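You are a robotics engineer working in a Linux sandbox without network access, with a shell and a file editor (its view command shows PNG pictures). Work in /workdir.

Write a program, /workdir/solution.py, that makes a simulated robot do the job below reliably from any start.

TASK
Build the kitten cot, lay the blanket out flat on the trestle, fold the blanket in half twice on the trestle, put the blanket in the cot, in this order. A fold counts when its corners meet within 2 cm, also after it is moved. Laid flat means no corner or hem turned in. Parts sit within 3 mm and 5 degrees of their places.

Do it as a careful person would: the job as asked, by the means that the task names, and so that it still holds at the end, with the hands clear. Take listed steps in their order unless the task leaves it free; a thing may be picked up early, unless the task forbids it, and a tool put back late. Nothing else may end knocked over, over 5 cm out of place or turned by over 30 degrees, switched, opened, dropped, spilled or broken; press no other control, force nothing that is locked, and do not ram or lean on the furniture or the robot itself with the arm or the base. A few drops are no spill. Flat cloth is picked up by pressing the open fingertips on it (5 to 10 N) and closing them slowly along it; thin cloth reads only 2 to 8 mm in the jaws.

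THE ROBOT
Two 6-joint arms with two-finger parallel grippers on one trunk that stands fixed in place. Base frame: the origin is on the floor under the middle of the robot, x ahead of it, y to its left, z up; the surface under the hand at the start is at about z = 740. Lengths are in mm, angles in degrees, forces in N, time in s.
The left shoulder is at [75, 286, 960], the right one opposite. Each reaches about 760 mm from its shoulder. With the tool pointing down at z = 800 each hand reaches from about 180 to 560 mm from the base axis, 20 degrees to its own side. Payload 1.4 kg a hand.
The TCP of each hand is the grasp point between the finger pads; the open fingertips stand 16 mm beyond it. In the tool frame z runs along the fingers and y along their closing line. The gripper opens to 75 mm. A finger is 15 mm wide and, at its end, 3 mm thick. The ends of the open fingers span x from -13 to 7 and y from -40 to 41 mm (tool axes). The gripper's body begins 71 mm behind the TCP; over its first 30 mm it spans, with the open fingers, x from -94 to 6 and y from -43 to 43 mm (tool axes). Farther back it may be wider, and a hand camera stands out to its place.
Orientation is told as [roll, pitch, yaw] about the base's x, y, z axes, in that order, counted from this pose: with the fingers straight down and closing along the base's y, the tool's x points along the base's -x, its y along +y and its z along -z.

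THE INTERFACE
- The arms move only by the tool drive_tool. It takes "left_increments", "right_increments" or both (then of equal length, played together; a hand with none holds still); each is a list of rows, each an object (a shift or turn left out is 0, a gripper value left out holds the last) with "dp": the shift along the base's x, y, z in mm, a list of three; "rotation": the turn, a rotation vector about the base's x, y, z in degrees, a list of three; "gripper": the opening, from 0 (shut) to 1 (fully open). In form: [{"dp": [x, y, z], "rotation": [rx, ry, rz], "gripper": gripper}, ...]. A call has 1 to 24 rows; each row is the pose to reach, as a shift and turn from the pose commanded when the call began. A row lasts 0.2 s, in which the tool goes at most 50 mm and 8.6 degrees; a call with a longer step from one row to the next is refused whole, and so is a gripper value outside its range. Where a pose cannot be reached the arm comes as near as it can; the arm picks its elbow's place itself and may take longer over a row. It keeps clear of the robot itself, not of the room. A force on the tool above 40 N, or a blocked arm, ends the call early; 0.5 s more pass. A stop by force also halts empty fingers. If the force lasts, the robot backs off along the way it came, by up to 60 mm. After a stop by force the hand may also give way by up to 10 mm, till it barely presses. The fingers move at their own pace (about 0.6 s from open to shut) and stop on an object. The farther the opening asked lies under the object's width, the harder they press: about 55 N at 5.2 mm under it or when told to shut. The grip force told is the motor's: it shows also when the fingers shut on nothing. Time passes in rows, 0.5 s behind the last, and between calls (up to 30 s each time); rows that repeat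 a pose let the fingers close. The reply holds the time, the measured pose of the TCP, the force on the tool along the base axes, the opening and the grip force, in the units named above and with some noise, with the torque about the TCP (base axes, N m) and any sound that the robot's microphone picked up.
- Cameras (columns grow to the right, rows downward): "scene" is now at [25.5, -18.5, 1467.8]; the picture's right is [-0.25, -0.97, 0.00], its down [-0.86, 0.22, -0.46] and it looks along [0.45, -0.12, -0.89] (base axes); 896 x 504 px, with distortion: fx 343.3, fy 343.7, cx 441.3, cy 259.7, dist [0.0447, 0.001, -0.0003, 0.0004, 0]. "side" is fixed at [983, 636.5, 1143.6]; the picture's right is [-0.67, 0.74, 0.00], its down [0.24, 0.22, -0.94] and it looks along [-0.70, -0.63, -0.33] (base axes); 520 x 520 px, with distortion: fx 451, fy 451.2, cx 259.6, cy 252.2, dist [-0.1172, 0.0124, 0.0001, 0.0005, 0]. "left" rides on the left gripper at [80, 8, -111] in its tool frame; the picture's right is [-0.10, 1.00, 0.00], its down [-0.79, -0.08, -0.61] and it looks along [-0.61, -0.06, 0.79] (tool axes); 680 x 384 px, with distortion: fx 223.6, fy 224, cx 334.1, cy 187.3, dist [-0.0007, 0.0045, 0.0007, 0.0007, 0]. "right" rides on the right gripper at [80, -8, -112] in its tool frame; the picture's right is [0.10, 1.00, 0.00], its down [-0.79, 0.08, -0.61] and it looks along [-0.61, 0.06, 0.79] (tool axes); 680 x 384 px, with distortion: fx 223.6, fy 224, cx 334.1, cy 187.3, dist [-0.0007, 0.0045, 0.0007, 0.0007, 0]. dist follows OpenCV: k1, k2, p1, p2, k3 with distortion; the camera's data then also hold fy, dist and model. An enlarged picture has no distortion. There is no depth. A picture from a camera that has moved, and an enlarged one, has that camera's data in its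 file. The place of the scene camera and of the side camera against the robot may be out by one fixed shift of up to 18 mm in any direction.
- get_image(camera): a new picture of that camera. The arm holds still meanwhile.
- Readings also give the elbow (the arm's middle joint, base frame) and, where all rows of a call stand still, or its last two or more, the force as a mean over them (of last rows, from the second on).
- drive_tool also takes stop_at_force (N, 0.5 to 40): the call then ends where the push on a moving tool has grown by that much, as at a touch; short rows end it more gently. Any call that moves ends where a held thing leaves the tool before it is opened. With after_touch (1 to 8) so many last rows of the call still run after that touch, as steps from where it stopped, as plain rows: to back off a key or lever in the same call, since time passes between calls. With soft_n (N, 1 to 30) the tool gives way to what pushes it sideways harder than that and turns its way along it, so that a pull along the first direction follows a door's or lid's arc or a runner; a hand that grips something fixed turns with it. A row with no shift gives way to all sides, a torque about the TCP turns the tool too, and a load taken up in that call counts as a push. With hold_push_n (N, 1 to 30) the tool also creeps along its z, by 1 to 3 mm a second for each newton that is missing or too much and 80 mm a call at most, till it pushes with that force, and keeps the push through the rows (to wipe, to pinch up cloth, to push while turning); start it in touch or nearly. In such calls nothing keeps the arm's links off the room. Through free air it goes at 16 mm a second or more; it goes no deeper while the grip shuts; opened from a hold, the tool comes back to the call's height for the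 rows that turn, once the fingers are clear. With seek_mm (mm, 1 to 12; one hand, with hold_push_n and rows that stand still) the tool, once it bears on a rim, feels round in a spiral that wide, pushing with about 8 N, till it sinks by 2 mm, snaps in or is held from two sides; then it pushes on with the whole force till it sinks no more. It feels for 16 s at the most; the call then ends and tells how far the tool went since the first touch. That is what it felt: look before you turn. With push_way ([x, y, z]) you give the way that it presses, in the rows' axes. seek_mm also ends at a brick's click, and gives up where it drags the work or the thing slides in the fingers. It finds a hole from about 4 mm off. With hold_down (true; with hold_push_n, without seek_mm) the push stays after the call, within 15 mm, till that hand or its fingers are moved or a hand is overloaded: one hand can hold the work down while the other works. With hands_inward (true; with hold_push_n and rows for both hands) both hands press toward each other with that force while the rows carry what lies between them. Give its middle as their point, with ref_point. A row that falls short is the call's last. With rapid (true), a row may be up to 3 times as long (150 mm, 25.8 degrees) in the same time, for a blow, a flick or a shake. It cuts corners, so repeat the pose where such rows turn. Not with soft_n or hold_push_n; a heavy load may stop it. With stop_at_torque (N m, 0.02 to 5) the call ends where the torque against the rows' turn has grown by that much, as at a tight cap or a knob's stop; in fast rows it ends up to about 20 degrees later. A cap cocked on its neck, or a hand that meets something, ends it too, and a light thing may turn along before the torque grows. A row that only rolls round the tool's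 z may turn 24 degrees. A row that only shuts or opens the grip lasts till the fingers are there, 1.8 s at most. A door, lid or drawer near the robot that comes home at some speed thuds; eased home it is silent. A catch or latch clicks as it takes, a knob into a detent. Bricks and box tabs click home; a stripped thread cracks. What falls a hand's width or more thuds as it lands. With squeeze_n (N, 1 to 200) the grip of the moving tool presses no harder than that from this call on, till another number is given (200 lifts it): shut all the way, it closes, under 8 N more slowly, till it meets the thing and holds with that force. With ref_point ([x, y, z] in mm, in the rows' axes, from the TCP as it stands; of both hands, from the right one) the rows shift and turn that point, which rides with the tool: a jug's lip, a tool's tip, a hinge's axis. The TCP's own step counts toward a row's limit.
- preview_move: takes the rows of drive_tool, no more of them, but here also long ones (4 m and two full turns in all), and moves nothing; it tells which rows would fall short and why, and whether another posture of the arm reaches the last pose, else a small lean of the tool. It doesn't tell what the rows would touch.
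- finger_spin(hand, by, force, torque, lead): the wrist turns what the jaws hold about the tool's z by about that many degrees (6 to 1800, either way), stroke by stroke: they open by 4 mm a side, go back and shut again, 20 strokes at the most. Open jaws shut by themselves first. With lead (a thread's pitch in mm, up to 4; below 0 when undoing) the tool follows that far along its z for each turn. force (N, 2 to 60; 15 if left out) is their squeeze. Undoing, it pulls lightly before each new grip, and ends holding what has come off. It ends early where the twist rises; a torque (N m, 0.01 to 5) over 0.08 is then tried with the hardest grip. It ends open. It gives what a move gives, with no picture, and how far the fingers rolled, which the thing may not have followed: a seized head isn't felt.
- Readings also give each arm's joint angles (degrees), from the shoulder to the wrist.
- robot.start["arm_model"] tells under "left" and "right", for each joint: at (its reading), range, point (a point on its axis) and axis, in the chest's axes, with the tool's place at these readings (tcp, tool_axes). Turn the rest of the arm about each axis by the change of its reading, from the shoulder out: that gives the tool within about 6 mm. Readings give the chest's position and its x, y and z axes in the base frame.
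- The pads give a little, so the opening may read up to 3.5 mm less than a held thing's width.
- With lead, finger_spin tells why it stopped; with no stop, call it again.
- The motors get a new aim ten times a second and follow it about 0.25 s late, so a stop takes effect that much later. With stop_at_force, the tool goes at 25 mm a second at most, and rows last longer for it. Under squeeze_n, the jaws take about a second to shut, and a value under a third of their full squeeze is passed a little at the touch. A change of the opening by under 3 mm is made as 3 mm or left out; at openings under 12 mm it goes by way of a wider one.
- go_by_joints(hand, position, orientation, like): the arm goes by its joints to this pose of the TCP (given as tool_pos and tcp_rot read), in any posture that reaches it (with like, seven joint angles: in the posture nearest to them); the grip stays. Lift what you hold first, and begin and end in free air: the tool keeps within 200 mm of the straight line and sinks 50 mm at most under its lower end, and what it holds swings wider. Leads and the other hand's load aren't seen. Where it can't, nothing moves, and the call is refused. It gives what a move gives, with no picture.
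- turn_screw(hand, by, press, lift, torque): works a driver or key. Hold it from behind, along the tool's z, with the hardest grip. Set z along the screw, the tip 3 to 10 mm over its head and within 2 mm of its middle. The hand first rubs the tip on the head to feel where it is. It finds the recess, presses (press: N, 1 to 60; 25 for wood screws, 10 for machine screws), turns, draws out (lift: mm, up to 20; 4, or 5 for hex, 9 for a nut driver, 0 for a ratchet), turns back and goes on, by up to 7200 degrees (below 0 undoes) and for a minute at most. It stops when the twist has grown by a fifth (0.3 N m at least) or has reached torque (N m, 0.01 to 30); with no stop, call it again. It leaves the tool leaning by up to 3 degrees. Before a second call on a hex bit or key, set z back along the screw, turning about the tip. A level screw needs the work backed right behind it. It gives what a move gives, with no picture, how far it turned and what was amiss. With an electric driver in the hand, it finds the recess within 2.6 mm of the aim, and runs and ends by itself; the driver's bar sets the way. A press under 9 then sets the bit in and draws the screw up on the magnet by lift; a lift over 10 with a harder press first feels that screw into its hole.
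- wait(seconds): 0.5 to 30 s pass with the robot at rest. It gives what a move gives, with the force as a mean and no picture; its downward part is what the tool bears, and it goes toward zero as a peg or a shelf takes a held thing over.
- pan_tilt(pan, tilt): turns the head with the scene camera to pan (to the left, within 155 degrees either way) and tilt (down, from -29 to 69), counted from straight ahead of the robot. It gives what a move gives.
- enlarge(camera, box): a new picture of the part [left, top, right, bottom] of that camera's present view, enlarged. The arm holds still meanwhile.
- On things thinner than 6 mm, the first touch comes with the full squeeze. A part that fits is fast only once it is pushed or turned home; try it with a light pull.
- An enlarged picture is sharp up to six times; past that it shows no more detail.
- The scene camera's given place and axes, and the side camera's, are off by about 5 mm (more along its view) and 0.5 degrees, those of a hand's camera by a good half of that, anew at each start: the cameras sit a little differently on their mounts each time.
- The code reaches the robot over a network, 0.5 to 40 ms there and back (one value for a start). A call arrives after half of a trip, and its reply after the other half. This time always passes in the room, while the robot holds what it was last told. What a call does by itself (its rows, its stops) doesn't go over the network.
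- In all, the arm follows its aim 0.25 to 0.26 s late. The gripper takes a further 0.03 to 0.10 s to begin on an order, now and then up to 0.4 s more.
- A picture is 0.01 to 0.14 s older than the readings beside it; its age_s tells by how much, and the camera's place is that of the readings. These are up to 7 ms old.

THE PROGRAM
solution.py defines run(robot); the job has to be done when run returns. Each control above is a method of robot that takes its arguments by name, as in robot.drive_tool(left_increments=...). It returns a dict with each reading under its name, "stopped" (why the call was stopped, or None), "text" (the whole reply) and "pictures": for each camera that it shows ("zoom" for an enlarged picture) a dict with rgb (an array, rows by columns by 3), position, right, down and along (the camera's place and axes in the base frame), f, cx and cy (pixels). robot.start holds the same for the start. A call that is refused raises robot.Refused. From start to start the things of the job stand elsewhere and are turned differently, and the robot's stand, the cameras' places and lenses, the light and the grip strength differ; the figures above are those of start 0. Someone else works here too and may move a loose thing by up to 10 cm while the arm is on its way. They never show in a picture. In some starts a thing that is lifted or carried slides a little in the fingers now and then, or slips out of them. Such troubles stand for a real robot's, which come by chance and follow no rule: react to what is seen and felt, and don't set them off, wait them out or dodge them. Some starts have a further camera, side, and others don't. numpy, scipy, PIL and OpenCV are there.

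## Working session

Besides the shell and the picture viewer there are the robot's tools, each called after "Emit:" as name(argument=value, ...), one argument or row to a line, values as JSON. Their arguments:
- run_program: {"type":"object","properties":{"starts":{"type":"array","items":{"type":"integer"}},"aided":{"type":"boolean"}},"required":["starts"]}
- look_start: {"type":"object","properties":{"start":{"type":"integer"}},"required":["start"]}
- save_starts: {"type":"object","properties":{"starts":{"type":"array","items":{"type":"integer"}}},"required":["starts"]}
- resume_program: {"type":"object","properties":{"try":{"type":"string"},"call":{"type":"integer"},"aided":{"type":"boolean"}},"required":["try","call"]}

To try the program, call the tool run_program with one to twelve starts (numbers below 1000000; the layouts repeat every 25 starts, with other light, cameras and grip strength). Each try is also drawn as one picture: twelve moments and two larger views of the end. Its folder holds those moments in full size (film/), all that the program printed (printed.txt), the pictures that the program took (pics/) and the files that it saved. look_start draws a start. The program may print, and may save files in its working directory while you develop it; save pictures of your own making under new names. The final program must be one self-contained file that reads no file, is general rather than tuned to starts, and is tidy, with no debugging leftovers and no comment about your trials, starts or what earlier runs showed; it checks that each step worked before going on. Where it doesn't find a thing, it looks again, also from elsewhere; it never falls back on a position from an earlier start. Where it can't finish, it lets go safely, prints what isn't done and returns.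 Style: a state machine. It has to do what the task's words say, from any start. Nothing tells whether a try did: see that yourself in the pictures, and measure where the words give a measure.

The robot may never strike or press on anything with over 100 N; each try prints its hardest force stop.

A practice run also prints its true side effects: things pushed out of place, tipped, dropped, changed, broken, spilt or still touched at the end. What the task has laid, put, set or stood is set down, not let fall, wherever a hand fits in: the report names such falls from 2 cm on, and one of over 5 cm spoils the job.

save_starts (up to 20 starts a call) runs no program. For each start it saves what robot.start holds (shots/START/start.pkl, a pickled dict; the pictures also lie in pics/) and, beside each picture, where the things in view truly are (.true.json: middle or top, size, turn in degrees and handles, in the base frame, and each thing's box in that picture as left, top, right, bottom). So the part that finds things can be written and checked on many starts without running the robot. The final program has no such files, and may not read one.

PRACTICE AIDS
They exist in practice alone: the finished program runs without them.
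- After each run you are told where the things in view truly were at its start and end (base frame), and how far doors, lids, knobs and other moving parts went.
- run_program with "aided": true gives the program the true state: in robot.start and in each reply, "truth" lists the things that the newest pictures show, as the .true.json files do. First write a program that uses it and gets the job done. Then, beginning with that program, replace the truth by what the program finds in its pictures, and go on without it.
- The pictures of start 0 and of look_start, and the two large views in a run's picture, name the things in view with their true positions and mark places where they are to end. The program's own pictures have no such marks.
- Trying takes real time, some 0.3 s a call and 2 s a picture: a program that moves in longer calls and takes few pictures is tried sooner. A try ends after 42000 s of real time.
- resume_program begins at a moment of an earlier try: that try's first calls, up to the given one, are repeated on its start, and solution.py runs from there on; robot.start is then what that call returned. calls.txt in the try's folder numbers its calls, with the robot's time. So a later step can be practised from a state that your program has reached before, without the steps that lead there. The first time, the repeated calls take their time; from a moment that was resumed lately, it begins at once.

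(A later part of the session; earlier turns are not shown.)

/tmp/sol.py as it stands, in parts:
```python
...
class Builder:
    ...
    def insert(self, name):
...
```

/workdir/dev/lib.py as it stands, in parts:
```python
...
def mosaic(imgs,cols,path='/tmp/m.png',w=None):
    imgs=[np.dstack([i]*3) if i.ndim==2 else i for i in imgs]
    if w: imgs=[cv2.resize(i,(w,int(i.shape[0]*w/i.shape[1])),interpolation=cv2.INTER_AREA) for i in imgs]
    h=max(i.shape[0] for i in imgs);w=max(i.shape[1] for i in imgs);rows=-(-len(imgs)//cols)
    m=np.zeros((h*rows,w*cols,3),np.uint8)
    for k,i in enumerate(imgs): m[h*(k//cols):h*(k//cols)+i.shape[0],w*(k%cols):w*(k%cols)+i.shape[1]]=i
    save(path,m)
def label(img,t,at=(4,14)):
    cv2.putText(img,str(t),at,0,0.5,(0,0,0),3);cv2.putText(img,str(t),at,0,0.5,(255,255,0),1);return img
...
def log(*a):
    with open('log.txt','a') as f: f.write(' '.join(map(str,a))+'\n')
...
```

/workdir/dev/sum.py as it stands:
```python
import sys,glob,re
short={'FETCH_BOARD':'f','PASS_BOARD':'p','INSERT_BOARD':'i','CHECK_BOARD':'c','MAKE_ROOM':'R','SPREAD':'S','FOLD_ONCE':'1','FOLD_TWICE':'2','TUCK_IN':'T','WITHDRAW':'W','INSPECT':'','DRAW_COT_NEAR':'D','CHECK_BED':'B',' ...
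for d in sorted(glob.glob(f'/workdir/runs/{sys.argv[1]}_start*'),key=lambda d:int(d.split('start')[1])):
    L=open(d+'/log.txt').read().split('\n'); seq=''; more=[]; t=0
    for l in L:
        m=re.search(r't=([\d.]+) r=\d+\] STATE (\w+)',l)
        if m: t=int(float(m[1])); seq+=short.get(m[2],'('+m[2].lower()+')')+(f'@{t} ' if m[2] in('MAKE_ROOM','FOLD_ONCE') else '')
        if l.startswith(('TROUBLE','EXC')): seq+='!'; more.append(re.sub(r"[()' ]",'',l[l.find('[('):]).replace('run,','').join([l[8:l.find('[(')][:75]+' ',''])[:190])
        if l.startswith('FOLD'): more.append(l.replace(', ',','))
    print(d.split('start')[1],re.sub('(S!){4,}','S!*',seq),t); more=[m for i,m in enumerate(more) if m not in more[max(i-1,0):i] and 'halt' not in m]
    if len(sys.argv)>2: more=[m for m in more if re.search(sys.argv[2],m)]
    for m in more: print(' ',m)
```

Emit:
run_program(
  starts=[0,2,7,12,13,15,104,116,117,118,119,121],
  aided=true,
)

```text
start 0: the program ran to its end; ended at 342 s after 165 calls; force stops 0; side effects: kb blanket is still touched; picture: runs/122_start0/film.png
truly, at the start (base frame, mm): headboard middle [354.0, 291.0, 820.0], turned 15.0 degrees; footboard middle [367.0, 243.0, 781.0], turned 15.0 degrees; blanket middle [349.0, -56.0, 763.0], its own corners [[323.0, 18.0, 747.0], [434.0, 46.0, 752.0], [327.0, -59.0, 794.0], [191.0, -143.0, 743.0]], 22% lying open; trestle top [530.0, 0.0, 740.0], turned -90.0 degrees; cot top [385.0, -420.0, 768.0], turned -90.0 degrees; board rack middle [361.0, 267.0, 753.0], turned 15.0 degrees; kitten cot middle [385.0, -420.0, 782.0], turned -90.0 degrees
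truly, at the end (base frame, mm): headboard middle [357.0, 418.0, 820.0], turned 0.0 degrees; footboard middle [357.0, 368.0, 781.0], turned 0.0 degrees; blanket middle [391.0, -42.0, 747.0], its own corners [[283.0, 236.0, 766.0], [593.0, 183.0, 743.0], [512.0, -314.0, 744.0], [295.0, -268.0, 758.0]], 71% lying open; trestle top [530.0, 0.0, 740.0], turned -90.0 degrees; cot top [378.0, -475.0, 768.0], turned -90.0 degrees; board rack middle [357.0, 393.0, 753.0], turned 0.0 degrees; kitten cot middle [378.0, -475.0, 782.0], turned -90.0 degrees

start 2: the program ran to its end; ended at 267 s after 126 calls; force stops 0; side effects: none; picture: runs/122_start2/film.png
truly, at the start (base frame, mm): headboard middle [417.0, 280.0, 820.0], turned 17.0 degrees; footboard middle [431.0, 232.0, 781.0], turned 17.0 degrees; blanket middle [506.0, -104.0, 765.0], its own corners [[486.0, -22.0, 744.0], [596.0, -6.0, 753.0], [450.0, -110.0, 793.0], [344.0, -177.0, 743.0]], 21% lying open; trestle top [630.0, -100.0, 740.0], turned -90.0 degrees; cot top [485.0, -520.0, 768.0], turned -90.0 degrees; board rack middle [424.0, 256.0, 753.0], turned 17.0 degrees
truly, at the end (base frame, mm): headboard middle [420.0, 423.0, 820.0], turned 2.0 degrees; footboard middle [422.0, 373.0, 781.0], turned 2.0 degrees; blanket middle [462.0, 126.0, 759.0], its own corners [[569.0, 296.0, 758.0], [335.0, 118.0, 771.0], [440.0, 144.0, 771.0], [527.0, -96.0, 743.0]], 33% lying open; trestle top [630.0, -100.0, 740.0], turned -90.0 degrees; cot top [485.0, -520.0, 768.0], turned -90.0 degrees; board rack middle [421.0, 398.0, 753.0], turned 2.0 degrees; kitten cot middle [485.0, -520.0, 782.0], turned -90.0 degrees

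start 7: the program ran to its end; ended at 301 s after 141 calls; force stops 0; side effects: none; picture: runs/122_start7/film.png
truly, at the start (base frame, mm): headboard middle [397.0, 224.0, 820.0], turned -14.0 degrees; footboard middle [384.0, 175.0, 781.0], turned -14.0 degrees; blanket middle [460.0, -151.0, 763.0], its own corners [[419.0, -65.0, 760.0], [515.0, -27.0, 756.0], [447.0, -177.0, 804.0], [308.0, -254.0, 743.0]], 24% lying open; trestle top [580.0, -150.0, 740.0], turned -90.0 degrees; cot top [435.0, -570.0, 768.0], turned -90.0 degrees; board rack middle [391.0, 199.0, 753.0], turned -14.0 degrees; kitten cot middle [435.0, -570.0, 782.0], turned -90.0 degrees
truly, at the end (base frame, mm): headboard middle [394.0, 436.0, 820.0], turned -14.0 degrees; footboard middle [381.0, 388.0, 781.0], turned -15.0 degrees; blanket middle [445.0, 116.0, 762.0], its own corners [[540.0, 143.0, 767.0], [355.0, 93.0, 760.0], [586.0, 217.0, 743.0], [479.0, 152.0, 743.0]], 23% lying open; trestle top [580.0, -150.0, 740.0], turned -90.0 degrees; cot top [435.0, -570.0, 768.0], turned -90.0 degrees; board rack middle [387.0, 412.0, 753.0], turned -14.0 degrees

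start 12: the program ran to its end; ended at 340 s after 163 calls; force stops 0; side effects: kb blanket is still touched; picture: runs/122_start12/film.png
truly, at the start (base frame, mm): headboard middle [432.0, 232.0, 820.0], turned 12.0 degrees; footboard middle [443.0, 183.0, 781.0], turned 12.0 degrees; blanket middle [467.0, -175.0, 764.0], its own corners [[423.0, -102.0, 755.0], [554.0, -69.0, 751.0], [430.0, -196.0, 776.0], [301.0, -252.0, 743.0]], 22% lying open; trestle top [630.0, -100.0, 740.0], turned -90.0 degrees; cot top [485.0, -520.0, 768.0], turned -90.0 degrees; board rack middle [437.0, 207.0, 753.0], turned 12.0 degrees; kitten cot middle [485.0, -520.0, 782.0], turned -90.0 degrees
truly, at the end (base frame, mm): headboard middle [432.0, 422.0, 820.0], turned 11.0 degrees; footboard middle [443.0, 373.0, 781.0], turned 11.0 degrees; blanket middle [396.0, -12.0, 747.0], its own corners [[603.0, -249.0, 743.0], [315.0, -292.0, 758.0], [323.0, 222.0, 764.0], [538.0, 260.0, 743.0]], 74% lying open; trestle top [630.0, -100.0, 740.0], turned -90.0 degrees; cot top [485.0, -520.0, 768.0], turned -90.0 degrees; board rack middle [438.0, 397.0, 753.0], turned 11.0 degrees; kitten cot middle [485.0, -520.0, 782.0], turned -90.0 degrees

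start 13: the program ran to its end; ended at 327 s after 158 calls; force stops 0; side effects: none; picture: runs/122_start13/film.png
truly, at the start (base frame, mm): headboard middle [379.0, 435.0, 820.0], turned 20.0 degrees; footboard middle [396.0, 388.0, 781.0], turned 20.0 degrees; blanket middle [426.0, 14.0, 764.0], its own corners [[366.0, 67.0, 743.0], [500.0, 126.0, 754.0], [414.0, -8.0, 799.0], [269.0, -83.0, 743.0]], 23% lying open; trestle top [580.0, 50.0, 740.0], turned -90.0 degrees; cot top [435.0, -370.0, 768.0], turned -90.0 degrees; board rack middle [387.0, 411.0, 753.0], turned 20.0 degrees; kitten cot middle [435.0, -370.0, 782.0], turned -90.0 degrees
truly, at the end (base frame, mm): headboard middle [379.0, 435.0, 820.0], turned 20.0 degrees; footboard middle [396.0, 388.0, 781.0], turned 20.0 degrees; blanket middle [486.0, 37.0, 751.0], its own corners [[600.0, 206.0, 750.0], [382.0, 109.0, 768.0], [390.0, 19.0, 775.0], [675.0, -192.0, 743.0]], 53% lying open; trestle top [580.0, 50.0, 740.0], turned -90.0 degrees; cot top [437.0, -471.0, 768.0], turned -90.0 degrees; board rack middle [387.0, 411.0, 753.0], turned 20.0 degrees; kitten cot middle [437.0, -471.0, 782.0], turned -90.0 degrees

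start 15: the program ran to its end; ended at 333 s after 158 calls; force stops 0; side effects: kb blanket is still touched; picture: runs/122_start15/film.png
truly, at the start (base frame, mm): headboard middle [535.0, 315.0, 820.0], turned -15.0 degrees; footboard middle [522.0, 266.0, 781.0], turned -15.0 degrees; blanket middle [447.0, -144.0, 764.0], its own corners [[411.0, -68.0, 752.0], [541.0, -49.0, 754.0], [413.0, -164.0, 788.0], [279.0, -216.0, 743.0]], 22% lying open; trestle top [630.0, -100.0, 740.0], turned -90.0 degrees; cot top [485.0, -520.0, 768.0], turned -90.0 degrees; board rack middle [529.0, 290.0, 753.0], turned -15.0 degrees; kitten cot middle [485.0, -520.0, 782.0], turned -90.0 degrees
truly, at the end (base frame, mm): headboard middle [545.0, 407.0, 820.0], turned -2.0 degrees; footboard middle [544.0, 357.0, 781.0], turned -2.0 degrees; blanket middle [468.0, -29.0, 745.0], its own corners [[328.0, 214.0, 778.0], [667.0, 226.0, 743.0], [650.0, -293.0, 743.0], [319.0, -279.0, 752.0]], 90% lying open; trestle top [630.0, -100.0, 740.0], turned -90.0 degrees; cot top [485.0, -520.0, 768.0], turned -90.0 degrees; board rack middle [545.0, 382.0, 753.0], turned -2.0 degrees; kitten cot middle [485.0, -520.0, 782.0], turned -90.0 degrees

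start 104: the program ran to its end; ended at 344 s after 168 calls; force stops 0; side effects: kb blanket is still touched; picture: runs/122_start104/film.png
truly, at the start (base frame, mm): headboard middle [493.0, 247.0, 820.0], turned -26.0 degrees; footboard middle [471.0, 202.0, 781.0], turned -26.0 degrees; blanket middle [419.0, -7.0, 761.0], its own corners [[394.0, 79.0, 743.0], [541.0, 69.0, 753.0], [489.0, -196.0, 743.0], [244.0, -32.0, 743.0]], 30% lying open; trestle top [580.0, -50.0, 740.0], turned -90.0 degrees; cot top [435.0, -470.0, 768.0], turned -90.0 degrees; kitten cot middle [435.0, -470.0, 782.0], turned -90.0 degrees; board rack middle [482.0, 224.0, 753.0], turned -26.0 degrees
truly, at the end (base frame, mm): headboard middle [487.0, 444.0, 820.0], turned -26.0 degrees; footboard middle [464.0, 399.0, 781.0], turned -26.0 degrees; blanket middle [432.0, -14.0, 745.0], its own corners [[608.0, 248.0, 745.0], [338.0, 225.0, 749.0], [316.0, -282.0, 756.0], [625.0, -266.0, 747.0]], 84% lying open; trestle top [580.0, -50.0, 740.0], turned -90.0 degrees; cot top [442.0, -479.0, 768.0], turned -91.0 degrees; kitten cot middle [442.0, -479.0, 782.0], turned -91.0 degrees; board rack middle [475.0, 421.0, 753.0], turned -26.0 degrees

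start 116: the program ran to its end; ended at 330 s after 158 calls; force stops 0; side effects: kb blanket is still touched; picture: runs/122_start116/film.png
truly, at the start (base frame, mm): headboard middle [420.0, 360.0, 820.0], turned -15.0 degrees; footboard middle [408.0, 312.0, 781.0], turned -15.0 degrees; blanket middle [416.0, 75.0, 765.0], its own corners [[394.0, 155.0, 743.0], [506.0, 173.0, 753.0], [376.0, 68.0, 774.0], [251.0, 5.0, 743.0]], 22% lying open; trestle top [580.0, 50.0, 740.0], turned -90.0 degrees; cot top [435.0, -370.0, 768.0], turned -90.0 degrees; board rack middle [414.0, 336.0, 753.0], turned -15.0 degrees; kitten cot middle [435.0, -370.0, 782.0], turned -90.0 degrees
truly, at the end (base frame, mm): headboard middle [420.0, 434.0, 820.0], turned -14.0 degrees; footboard middle [408.0, 386.0, 781.0], turned -14.0 degrees; blanket middle [448.0, -17.0, 745.0], its own corners [[658.0, 224.0, 743.0], [311.0, 234.0, 750.0], [315.0, -265.0, 753.0], [611.0, -291.0, 743.0]], 87% lying open; trestle top [580.0, 50.0, 740.0], turned -90.0 degrees; cot top [436.0, -473.0, 768.0], turned -90.0 degrees; board rack middle [414.0, 410.0, 753.0], turned -14.0 degrees; kitten cot middle [436.0, -473.0, 782.0], turned -90.0 degrees

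start 117: the program ran to its end; ended at 330 s after 160 calls; force stops 0; side effects: kb blanket is still touched; picture: runs/122_start117/film.png
truly, at the start (base frame, mm): headboard middle [430.0, 384.0, 820.0], turned 30.0 degrees; footboard middle [455.0, 341.0, 781.0], turned 30.0 degrees; blanket middle [491.0, 43.0, 765.0], its own corners [[442.0, 108.0, 746.0], [574.0, 143.0, 754.0], [469.0, 25.0, 795.0], [330.0, -32.0, 743.0]], 21% lying open; trestle top [580.0, 50.0, 740.0], turned -90.0 degrees; cot top [435.0, -370.0, 768.0], turned -90.0 degrees; board rack middle [443.0, 362.0, 753.0], turned 30.0 degrees; kitten cot middle [435.0, -370.0, 782.0], turned -90.0 degrees
truly, at the end (base frame, mm): headboard middle [434.0, 455.0, 820.0], turned 29.0 degrees; footboard middle [458.0, 411.0, 781.0], turned 29.0 degrees; blanket middle [359.0, -56.0, 746.0], its own corners [[288.0, 232.0, 765.0], [558.0, 179.0, 743.0], [506.0, -331.0, 743.0], [296.0, -249.0, 780.0]], 75% lying open; trestle top [580.0, 50.0, 740.0], turned -90.0 degrees; kitten cot middle [435.0, -476.0, 782.0], turned -90.0 degrees; board rack middle [446.0, 433.0, 753.0], turned 29.0 degrees; cot leaflet middle [723.0, 240.0, 873.0], turned -92.0 degrees

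start 118: the program ran to its end; ended at 331 s after 162 calls; force stops 0; side effects: none; picture: runs/122_start118/film.png
truly, at the start (base frame, mm): headboard middle [534.0, 410.0, 820.0], turned -5.0 degrees; footboard middle [529.0, 360.0, 781.0], turned -5.0 degrees; blanket middle [435.0, -99.0, 764.0], its own corners [[366.0, -48.0, 747.0], [493.0, 24.0, 754.0], [411.0, -156.0, 803.0], [278.0, -197.0, 743.0]], 23% lying open; trestle top [580.0, -50.0, 740.0], turned -90.0 degrees; cot top [435.0, -470.0, 768.0], turned -90.0 degrees; board rack middle [532.0, 385.0, 753.0], turned -5.0 degrees; kitten cot middle [435.0, -470.0, 782.0], turned -90.0 degrees
truly, at the end (base frame, mm): headboard middle [534.0, 410.0, 820.0], turned -5.0 degrees; footboard middle [529.0, 360.0, 781.0], turned -5.0 degrees; blanket middle [523.0, 83.0, 756.0], its own corners [[347.0, 106.0, 754.0], [520.0, 293.0, 743.0], [618.0, -153.0, 743.0], [583.0, -35.0, 763.0]], 35% lying open; trestle top [580.0, -50.0, 740.0], turned -90.0 degrees; cot top [435.0, -470.0, 768.0], turned -90.0 degrees; kitten cot middle [435.0, -470.0, 782.0], turned -90.0 degrees; board rack middle [532.0, 385.0, 753.0], turned -5.0 degrees; cot leaflet middle [764.0, -63.0, 873.0], turned -89.0 degrees

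start 119: the program ran to its end; ended at 333 s after 162 calls; force stops 0; side effects: kb blanket is still touched; picture: runs/122_start119/film.png
truly, at the start (base frame, mm): headboard middle [404.0, 193.0, 820.0], turned -30.0 degrees; footboard middle [379.0, 150.0, 781.0], turned -30.0 degrees; blanket middle [399.0, -301.0, 765.0], its own corners [[341.0, -238.0, 743.0], [469.0, -193.0, 751.0], [357.0, -332.0, 790.0], [229.0, -377.0, 746.0]], 21% lying open; trestle top [580.0, -250.0, 740.0], turned -90.0 degrees; cot top [435.0, -670.0, 768.0], turned -90.0 degrees; board rack middle [392.0, 171.0, 753.0], turned -30.0 degrees; kitten cot middle [435.0, -670.0, 782.0], turned -90.0 degrees
truly, at the end (base frame, mm): headboard middle [400.0, 397.0, 820.0], turned -1.0 degrees; footboard middle [400.0, 347.0, 781.0], turned 0.0 degrees; blanket middle [414.0, -32.0, 749.0], its own corners [[658.0, 166.0, 743.0], [306.0, 242.0, 762.0], [306.0, -272.0, 758.0], [437.0, -264.0, 743.0]], 69% lying open; trestle top [580.0, -250.0, 740.0], turned -90.0 degrees; cot top [435.0, -670.0, 768.0], turned -90.0 degrees; board rack middle [400.0, 372.0, 753.0], turned -1.0 degrees; kitten cot middle [435.0, -670.0, 782.0], turned -90.0 degrees

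start 121: the program ran to its end; ended at 332 s after 159 calls; force stops 0; side effects: kb blanket is still touched; picture: runs/122_start121/film.png
truly, at the start (base frame, mm): headboard middle [464.0, 150.0, 820.0], turned -9.0 degrees; footboard middle [457.0, 100.0, 781.0], turned -9.0 degrees; blanket middle [431.0, -139.0, 764.0], its own corners [[373.0, -85.0, 743.0], [509.0, -31.0, 755.0], [413.0, -156.0, 803.0], [275.0, -239.0, 743.0]], 22% lying open; trestle top [580.0, -150.0, 740.0], turned -90.0 degrees; cot top [435.0, -570.0, 768.0], turned -90.0 degrees; board rack middle [460.0, 125.0, 753.0], turned -9.0 degrees; kitten cot middle [435.0, -570.0, 782.0], turned -90.0 degrees
truly, at the end (base frame, mm): headboard middle [467.0, 422.0, 820.0], turned -9.0 degrees; footboard middle [459.0, 373.0, 781.0], turned -9.0 degrees; blanket middle [439.0, -31.0, 745.0], its own corners [[331.0, 238.0, 757.0], [606.0, 237.0, 743.0], [644.0, -279.0, 744.0], [322.0, -287.0, 748.0]], 86% lying open; trestle top [580.0, -150.0, 740.0], turned -90.0 degrees; cot top [435.0, -570.0, 768.0], turned -90.0 degrees; board rack middle [463.0, 397.0, 753.0], turned -9.0 degrees; kitten cot middle [435.0, -570.0, 782.0], turned -90.0 degrees
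```

```bash
cd /workdir; python3 dev/sum.py 122 '^(?!FOLD)'; cat > dev/lay2.py <<'E'
import sys; sys.path.insert(0,'/workdir/dev')
from lib import *
R=[];ims=[]
for d in sorted(glob.glob(f'runs/{sys.argv[1]}_start*')):
    L=open(d+'/log.txt').read().split('\n')
    for i,l in enumerate(L):
        if l.startswith('LAY'):
            r=json.loads(l[4:]); r['d']=d; r['img']=[x.split()[-1] for x in L[:i] if '_blanket.jpg' in x][-1]; R.append(r)
keys=[k for k in R[0] if k not in('span','hem','C','far','near','n','d','img')]
R.sort(key=lambda r:[r[k] for k in keys])
for r in R:
    print(*[r[k] for k in keys],r['d'].split('start')[1],r['span'],'hem',r['hem'],'C',[c[0]-r['near'] for c in r['C']],'far',[x-r['near'] for x in r['far']])
    ims.append(label(cv2.resize(np.array(Image.open(r['d']+'/'+r['img'])),(250,170),interpolation=cv2.INTER_AREA),' '.join(str(r[k]) for k in keys)+' s'+r['d'].split('start')[1]))
mosaic(ims,8)
E
rm -f /tmp/m.png; python3 dev/lay2.py 122
```

```text
0 R@5 S 51
2 R@5 S!! 263
  stopped in row 13 (right hand): the held thing left the tool; the commanded [spread,160,spread,394,lay_out,385,repeat,10,stretch,205,carry,190,move,163,play,123,_send,148]
7 R@4 S!! 299
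  stopped in row 19 (right hand): the held thing left the tool; the commanded [spread,160,spread,394,lay_out,385,repeat,10,stretch,205,carry,190,move,163,play,123,_send,148]
12 R@4 S 20
13 R@5 S!! 324
  stopped in row 22 (right hand): the held thing left the tool; the commanded [spread,160,spread,394,lay_out,385,repeat,11,lay,226,move,163,play,123,_send,148]
15 R@5 S 35
104 R@4 S 51
116 R@4 S 48
117 R@5 S 48
118 R@4 S!! 328
  stopped in row 11 (right hand): the held thing left the tool; the commanded [spread,160,spread,394,lay_out,385,repeat,11,lay,226,move,163,play,123,_send,148]
119 R@5 S 35
121 R@5 S 20
110 1.15 0.12 0 531 hem 220 C [252, 351] far [287, 311, 330, 348, 356]
110 1.15 0.12 0 543 hem 220 C [268, 352] far [301, 321, 337, 351, 356]
110 1.15 0.12 104 501 hem 235 C [349, 347] far [347, 349, 350, 350, 347]
110 1.15 0.12 117 512 hem 200 C [300, 342] far [296, 309, 320, 330, 336]
110 1.15 0.12 117 536 hem 200 C [297, 332] far [295, 306, 314, 321, 326]
110 1.15 0.12 117 547 hem 200 C [331, 343] far [325, 330, 335, 336, 337]
110 1.15 0.12 118 509 hem 220 C [333, 269] far [333, 332, 325, 309, 284]
110 1.15 0.12 12 521 hem 235 C [360, 292] far [355, 350, 340, 327, 310]
110 1.15 0.12 12 531 hem 235 C [360, 289] far [355, 350, 338, 324, 307]
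110 1.15 0.12 121 518 hem 245 C [325, 263] far [319, 317, 308, 292, 272]
110 1.15 0.12 121 537 hem 245 C [343, 323] far [339, 339, 336, 332, 323]
110 1.15 0.12 13 521 hem 230 C [354, 257] far [353, 343, 325, 303, 280]
110 1.15 0.12 2 527 hem 255 C [363, 339] far [358, 360, 358, 352, 346]
110 1.15 0.12 2 532 hem 255 C [354, 339] far [351, 354, 353, 349, 345]
110 1.15 0.12 7 526 hem 255 C [340, 262] far [340, 330, 319, 303, 285]
110 1.15 0.25 0 539 hem 220 C [261, 350] far [296, 317, 334, 349, 355]
110 1.15 0.25 0 541 hem 220 C [266, 350] far [299, 320, 336, 350, 355]
110 1.15 0.25 116 513 hem 240 C [303, 362] far [317, 333, 346, 355, 362]
110 1.15 0.25 116 536 hem 240 C [305, 351] far [315, 328, 338, 345, 350]
110 1.15 0.25 12 534 hem 235 C [358, 291] far [353, 348, 337, 324, 308]
110 1.15 0.25 12 539 hem 235 C [360, 304] far [355, 350, 340, 329, 316]
110 1.15 0.25 12 541 hem 235 C [359, 301] far [355, 350, 340, 329, 315]
110 1.15 0.25 121 521 hem 245 C [336, 261] far [330, 325, 314, 296, 273]
110 1.15 0.25 13 518 hem 230 C [356, 258] far [355, 346, 329, 307, 283]
110 1.15 0.25 2 520 hem 255 C [359, 339] far [355, 358, 357, 350, 345]
110 1.15 0.25 2 524 hem 255 C [361, 339] far [357, 359, 357, 351, 345]
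160 1.0 0.12 104 515 hem 235 C [341, 346] far [339, 341, 345, 345, 345]
160 1.0 0.12 116 499 hem 240 C [264, 342] far [284, 304, 320, 333, 339]
160 1.0 0.12 116 518 hem 240 C [292, 359] far [309, 327, 340, 351, 357]
160 1.0 0.12 117 541 hem 200 C [328, 347] far [323, 330, 336, 337, 341]
160 1.0 0.12 119 516 hem 225 C [170, 354] far [240, 285, 322, 344, 350]
160 1.0 0.12 12 526 hem 235 C [359, 298] far [354, 350, 340, 328, 313]
160 1.0 0.12 15 490 hem 255 C [341, 340] far [341, 344, 344, 343, 339]
160 1.0 0.12 15 499 hem 255 C [337, 343] far [338, 342, 344, 343, 341]
160 1.0 0.12 7 536 hem 255 C [339, 263] far [339, 330, 320, 306, 287]
160 1.0 0.25 104 521 hem 235 C [360, 345] far [355, 354, 353, 351, 347]
160 1.0 0.25 104 532 hem 235 C [360, 345] far [356, 353, 353, 351, 347]
160 1.0 0.25 117 522 hem 200 C [295, 336] far [292, 305, 314, 323, 328]
160 1.0 0.25 118 512 hem 220 C [330, 314] far [333, 335, 334, 329, 322]
160 1.0 0.25 118 518 hem 220 C [334, 314] far [335, 336, 335, 329, 322]
160 1.0 0.25 119 518 hem 225 C [186, 355] far [243, 287, 322, 344, 352]
160 1.0 0.25 119 535 hem 225 C [133, 355] far [245, 282, 319, 345, 316]
160 1.0 0.25 121 494 hem 245 C [360, 257] far [355, 349, 333, 308, 275]
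160 1.0 0.25 15 486 hem 255 C [341, 342] far [341, 346, 347, 345, 341]
160 1.0 0.25 15 495 hem 255 C [339, 343] far [339, 342, 344, 343, 340]
160 1.0 0.25 2 509 hem 255 C [362, 340] far [359, 361, 360, 353, 347]
160 1.0 0.25 7 510 hem 255 C [337, 254] far [337, 328, 316, 301, 281]
160 1.15 0.12 104 506 hem 235 C [349, 343] far [346, 347, 347, 347, 343]
160 1.15 0.12 119 533 hem 225 C [127, 345] far [202, 262, 301, 330, 342]
160 1.15 0.12 12 540 hem 235 C [350, 292] far [345, 340, 330, 316, 301]
160 1.15 0.12 121 526 hem 245 C [322, 262] far [316, 313, 303, 288, 268]
160 1.15 0.12 121 535 hem 245 C [322, 315] far [321, 321, 321, 319, 314]
160 1.15 0.12 13 546 hem 230 C [346, 267] far [343, 339, 329, 312, 292]
160 1.15 0.12 15 521 hem 255 C [323, 341] far [325, 331, 335, 337, 337]
160 1.15 0.25 104 526 hem 235 C [357, 341] far [353, 350, 346, 343, 342]
160 1.15 0.25 104 530 hem 235 C [358, 341] far [354, 351, 349, 346, 344]
160 1.15 0.25 104 534 hem 235 C [361, 342] far [356, 351, 349, 346, 344]
160 1.15 0.25 116 505 hem 240 C [277, 335] far [288, 302, 315, 326, 334]
160 1.15 0.25 116 524 hem 240 C [286, 331] far [295, 307, 317, 325, 330]
160 1.15 0.25 116 531 hem 240 C [290, 333] far [300, 311, 321, 329, 333]
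160 1.15 0.25 117 545 hem 200 C [289, 321] far [136, 294, 303, 309, 313]
160 1.15 0.25 117 545 hem 200 C [288, 324] far [133, 295, 305, 310, 315]
160 1.15 0.25 117 546 hem 200 C [291, 324] far [288, 297, 305, 311, 316]
160 1.15 0.25 118 508 hem 220 C [319, 315] far [322, 325, 325, 323, 318]
160 1.15 0.25 119 530 hem 225 C [134, 337] far [206, 263, 298, 323, 334]
160 1.15 0.25 12 507 hem 235 C [367, 288] far [362, 355, 342, 327, 306]
160 1.15 0.25 12 538 hem 235 C [350, 300] far [345, 340, 331, 319, 306]
160 1.15 0.25 121 503 hem 245 C [347, 262] far [341, 333, 318, 299, 274]
160 1.15 0.25 121 541 hem 245 C [344, 321] far [339, 339, 336, 331, 322]
160 1.15 0.25 13 501 hem 230 C [362, 234] far [357, 351, 328, 300, 270]
160 1.15 0.25 13 525 hem 230 C [335, 234] far [333, 323, 303, 277, 251]
160 1.15 0.25 15 504 hem 255 C [332, 341] far [333, 337, 340, 340, 338]
160 1.15 0.25 15 507 hem 255 C [331, 347] far [333, 339, 342, 343, 343]
160 1.15 0.25 7 496 hem 255 C [343, 239] far [342, 331, 317, 296, 270]
160 1.15 0.25 7 532 hem 255 C [339, 254] far [338, 328, 312, 292, 272]
160 1.3 0.12 0 523 hem 220 C [216, 281] far [225, 227, 245, 272, 285]
160 1.3 0.12 0 543 hem 220 C [263, 302] far [258, 247, 271, 294, 306]
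160 1.3 0.12 0 544 hem 220 C [222, 303] far [236, 250, 272, 295, 307]
160 1.3 0.12 104 510 hem 235 C [311, 279] far [306, 301, 295, 288, 282]
160 1.3 0.12 104 535 hem 235 C [316, 288] far [311, 305, 301, 296, 292]
160 1.3 0.12 117 548 hem 200 C [232, 281] far [131, 243, 255, 265, 272]
160 1.3 0.12 119 522 hem 225 C [168, 301] far [194, 224, 255, 283, 298]
160 1.3 0.12 121 530 hem 245 C [305, 295] far [299, 292, 279, 262, 290]
160 1.3 0.12 121 539 hem 245 C [332, 283] far [325, 317, 301, 291, 283]
160 1.3 0.12 13 505 hem 230 C [314, 203] far [311, 298, 269, 236, 214]
160 1.3 0.12 15 516 hem 255 C [307, 313] far [305, 307, 306, 308, 308]
160 1.3 0.12 7 505 hem 255 C [309, 241] far [308, 294, 271, 254, 251]
160 1.3 0.12 7 539 hem 255 C [318, 257] far [316, 304, 281, 262, 264]
160 1.3 0.25 0 512 hem 220 C [204, 288] far [227, 246, 267, 283, 292]
160 1.3 0.25 104 505 hem 235 C [296, 281] far [292, 289, 287, 285, 282]
160 1.3 0.25 104 536 hem 235 C [310, 290] far [304, 300, 296, 292, 292]
160 1.3 0.25 117 539 hem 200 C [209, 275] far [133, 229, 244, 259, 267]
160 1.3 0.25 119 504 hem 225 C [176, 312] far [208, 238, 268, 295, 310]
160 1.3 0.25 12 536 hem 235 C [315, 238] far [310, 300, 284, 265, 246]
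160 1.3 0.25 121 511 hem 245 C [302, 237] far [296, 286, 269, 251, 241]
160 1.3 0.25 121 542 hem 245 C [328, 289] far [322, 319, 310, 302, 292]
160 1.3 0.25 13 496 hem 230 C [320, 215] far [318, 305, 282, 254, 236]
160 1.3 0.25 13 509 hem 230 C [305, 193] far [303, 289, 262, 231, 205]
160 1.3 0.25 13 515 hem 230 C [297, 212] far [295, 284, 263, 238, 219]
160 1.3 0.25 15 512 hem 255 C [298, 310] far [299, 303, 304, 305, 305]
160 1.3 0.25 2 497 hem 255 C [337, 311] far [333, 335, 333, 326, 320]
160 1.3 0.25 2 513 hem 255 C [327, 304] far [323, 323, 320, 312, 309]
160 1.3 0.25 2 534 hem 255 C [327, 325] far [324, 329, 329, 326, 326]
160 1.3 0.25 7 514 hem 255 C [290, 244] far [288, 278, 260, 254, 253]
160 1.3 0.25 7 543 hem 255 C [318, 254] far [317, 307, 291, 271, 265]
220 1.15 0.12 0 543 hem 220 C [197, 301] far [224, 245, 268, 292, 305]
220 1.15 0.12 104 490 hem 235 C [337, 303] far [331, 323, 313, 309, 306]
220 1.15 0.12 117 543 hem 200 C [235, 274] far [129, 242, 252, 260, 265]
220 1.15 0.12 117 544 hem 200 C [225, 278] far [129, 237, 251, 262, 270]
220 1.15 0.12 119 485 hem 225 C [183, 320] far [126, 259, 289, 307, 318]
220 1.15 0.12 121 537 hem 245 C [320, 275] far [313, 307, 296, 287, 277]
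220 1.15 0.12 121 538 hem 245 C [320, 273] far [313, 309, 297, 287, 276]
220 1.15 0.12 13 523 hem 230 C [290, 188] far [288, 274, 251, 226, 202]
220 1.15 0.12 2 502 hem 255 C [353, 307] far [348, 344, 339, 327, 317]
220 1.15 0.12 7 500 hem 255 C [319, 218] far [317, 297, 268, 240, 226]
220 1.15 0.12 7 517 hem 255 C [292, 229] far [290, 274, 247, 226, 229]
220 1.15 0.25 104 533 hem 235 C [327, 303] far [322, 315, 310, 306, 304]
220 1.15 0.25 116 495 hem 240 C [232, 302] far [242, 259, 275, 290, 301]
220 1.15 0.25 117 528 hem 200 C [198, 251] far [135, 213, 224, 236, 243]
220 1.15 0.25 119 510 hem 225 C [166, 307] far [194, 223, 258, 289, 304]
220 1.15 0.25 119 526 hem 225 C [151, 289] far [176, 205, 240, 272, 287]
220 1.15 0.25 12 542 hem 235 C [297, 233] far [292, 283, 268, 254, 241]
220 1.15 0.25 121 533 hem 245 C [308, 277] far [302, 299, 291, 284, 277]
220 1.15 0.25 13 511 hem 230 C [303, 229] far [300, 289, 264, 234, 230]
```

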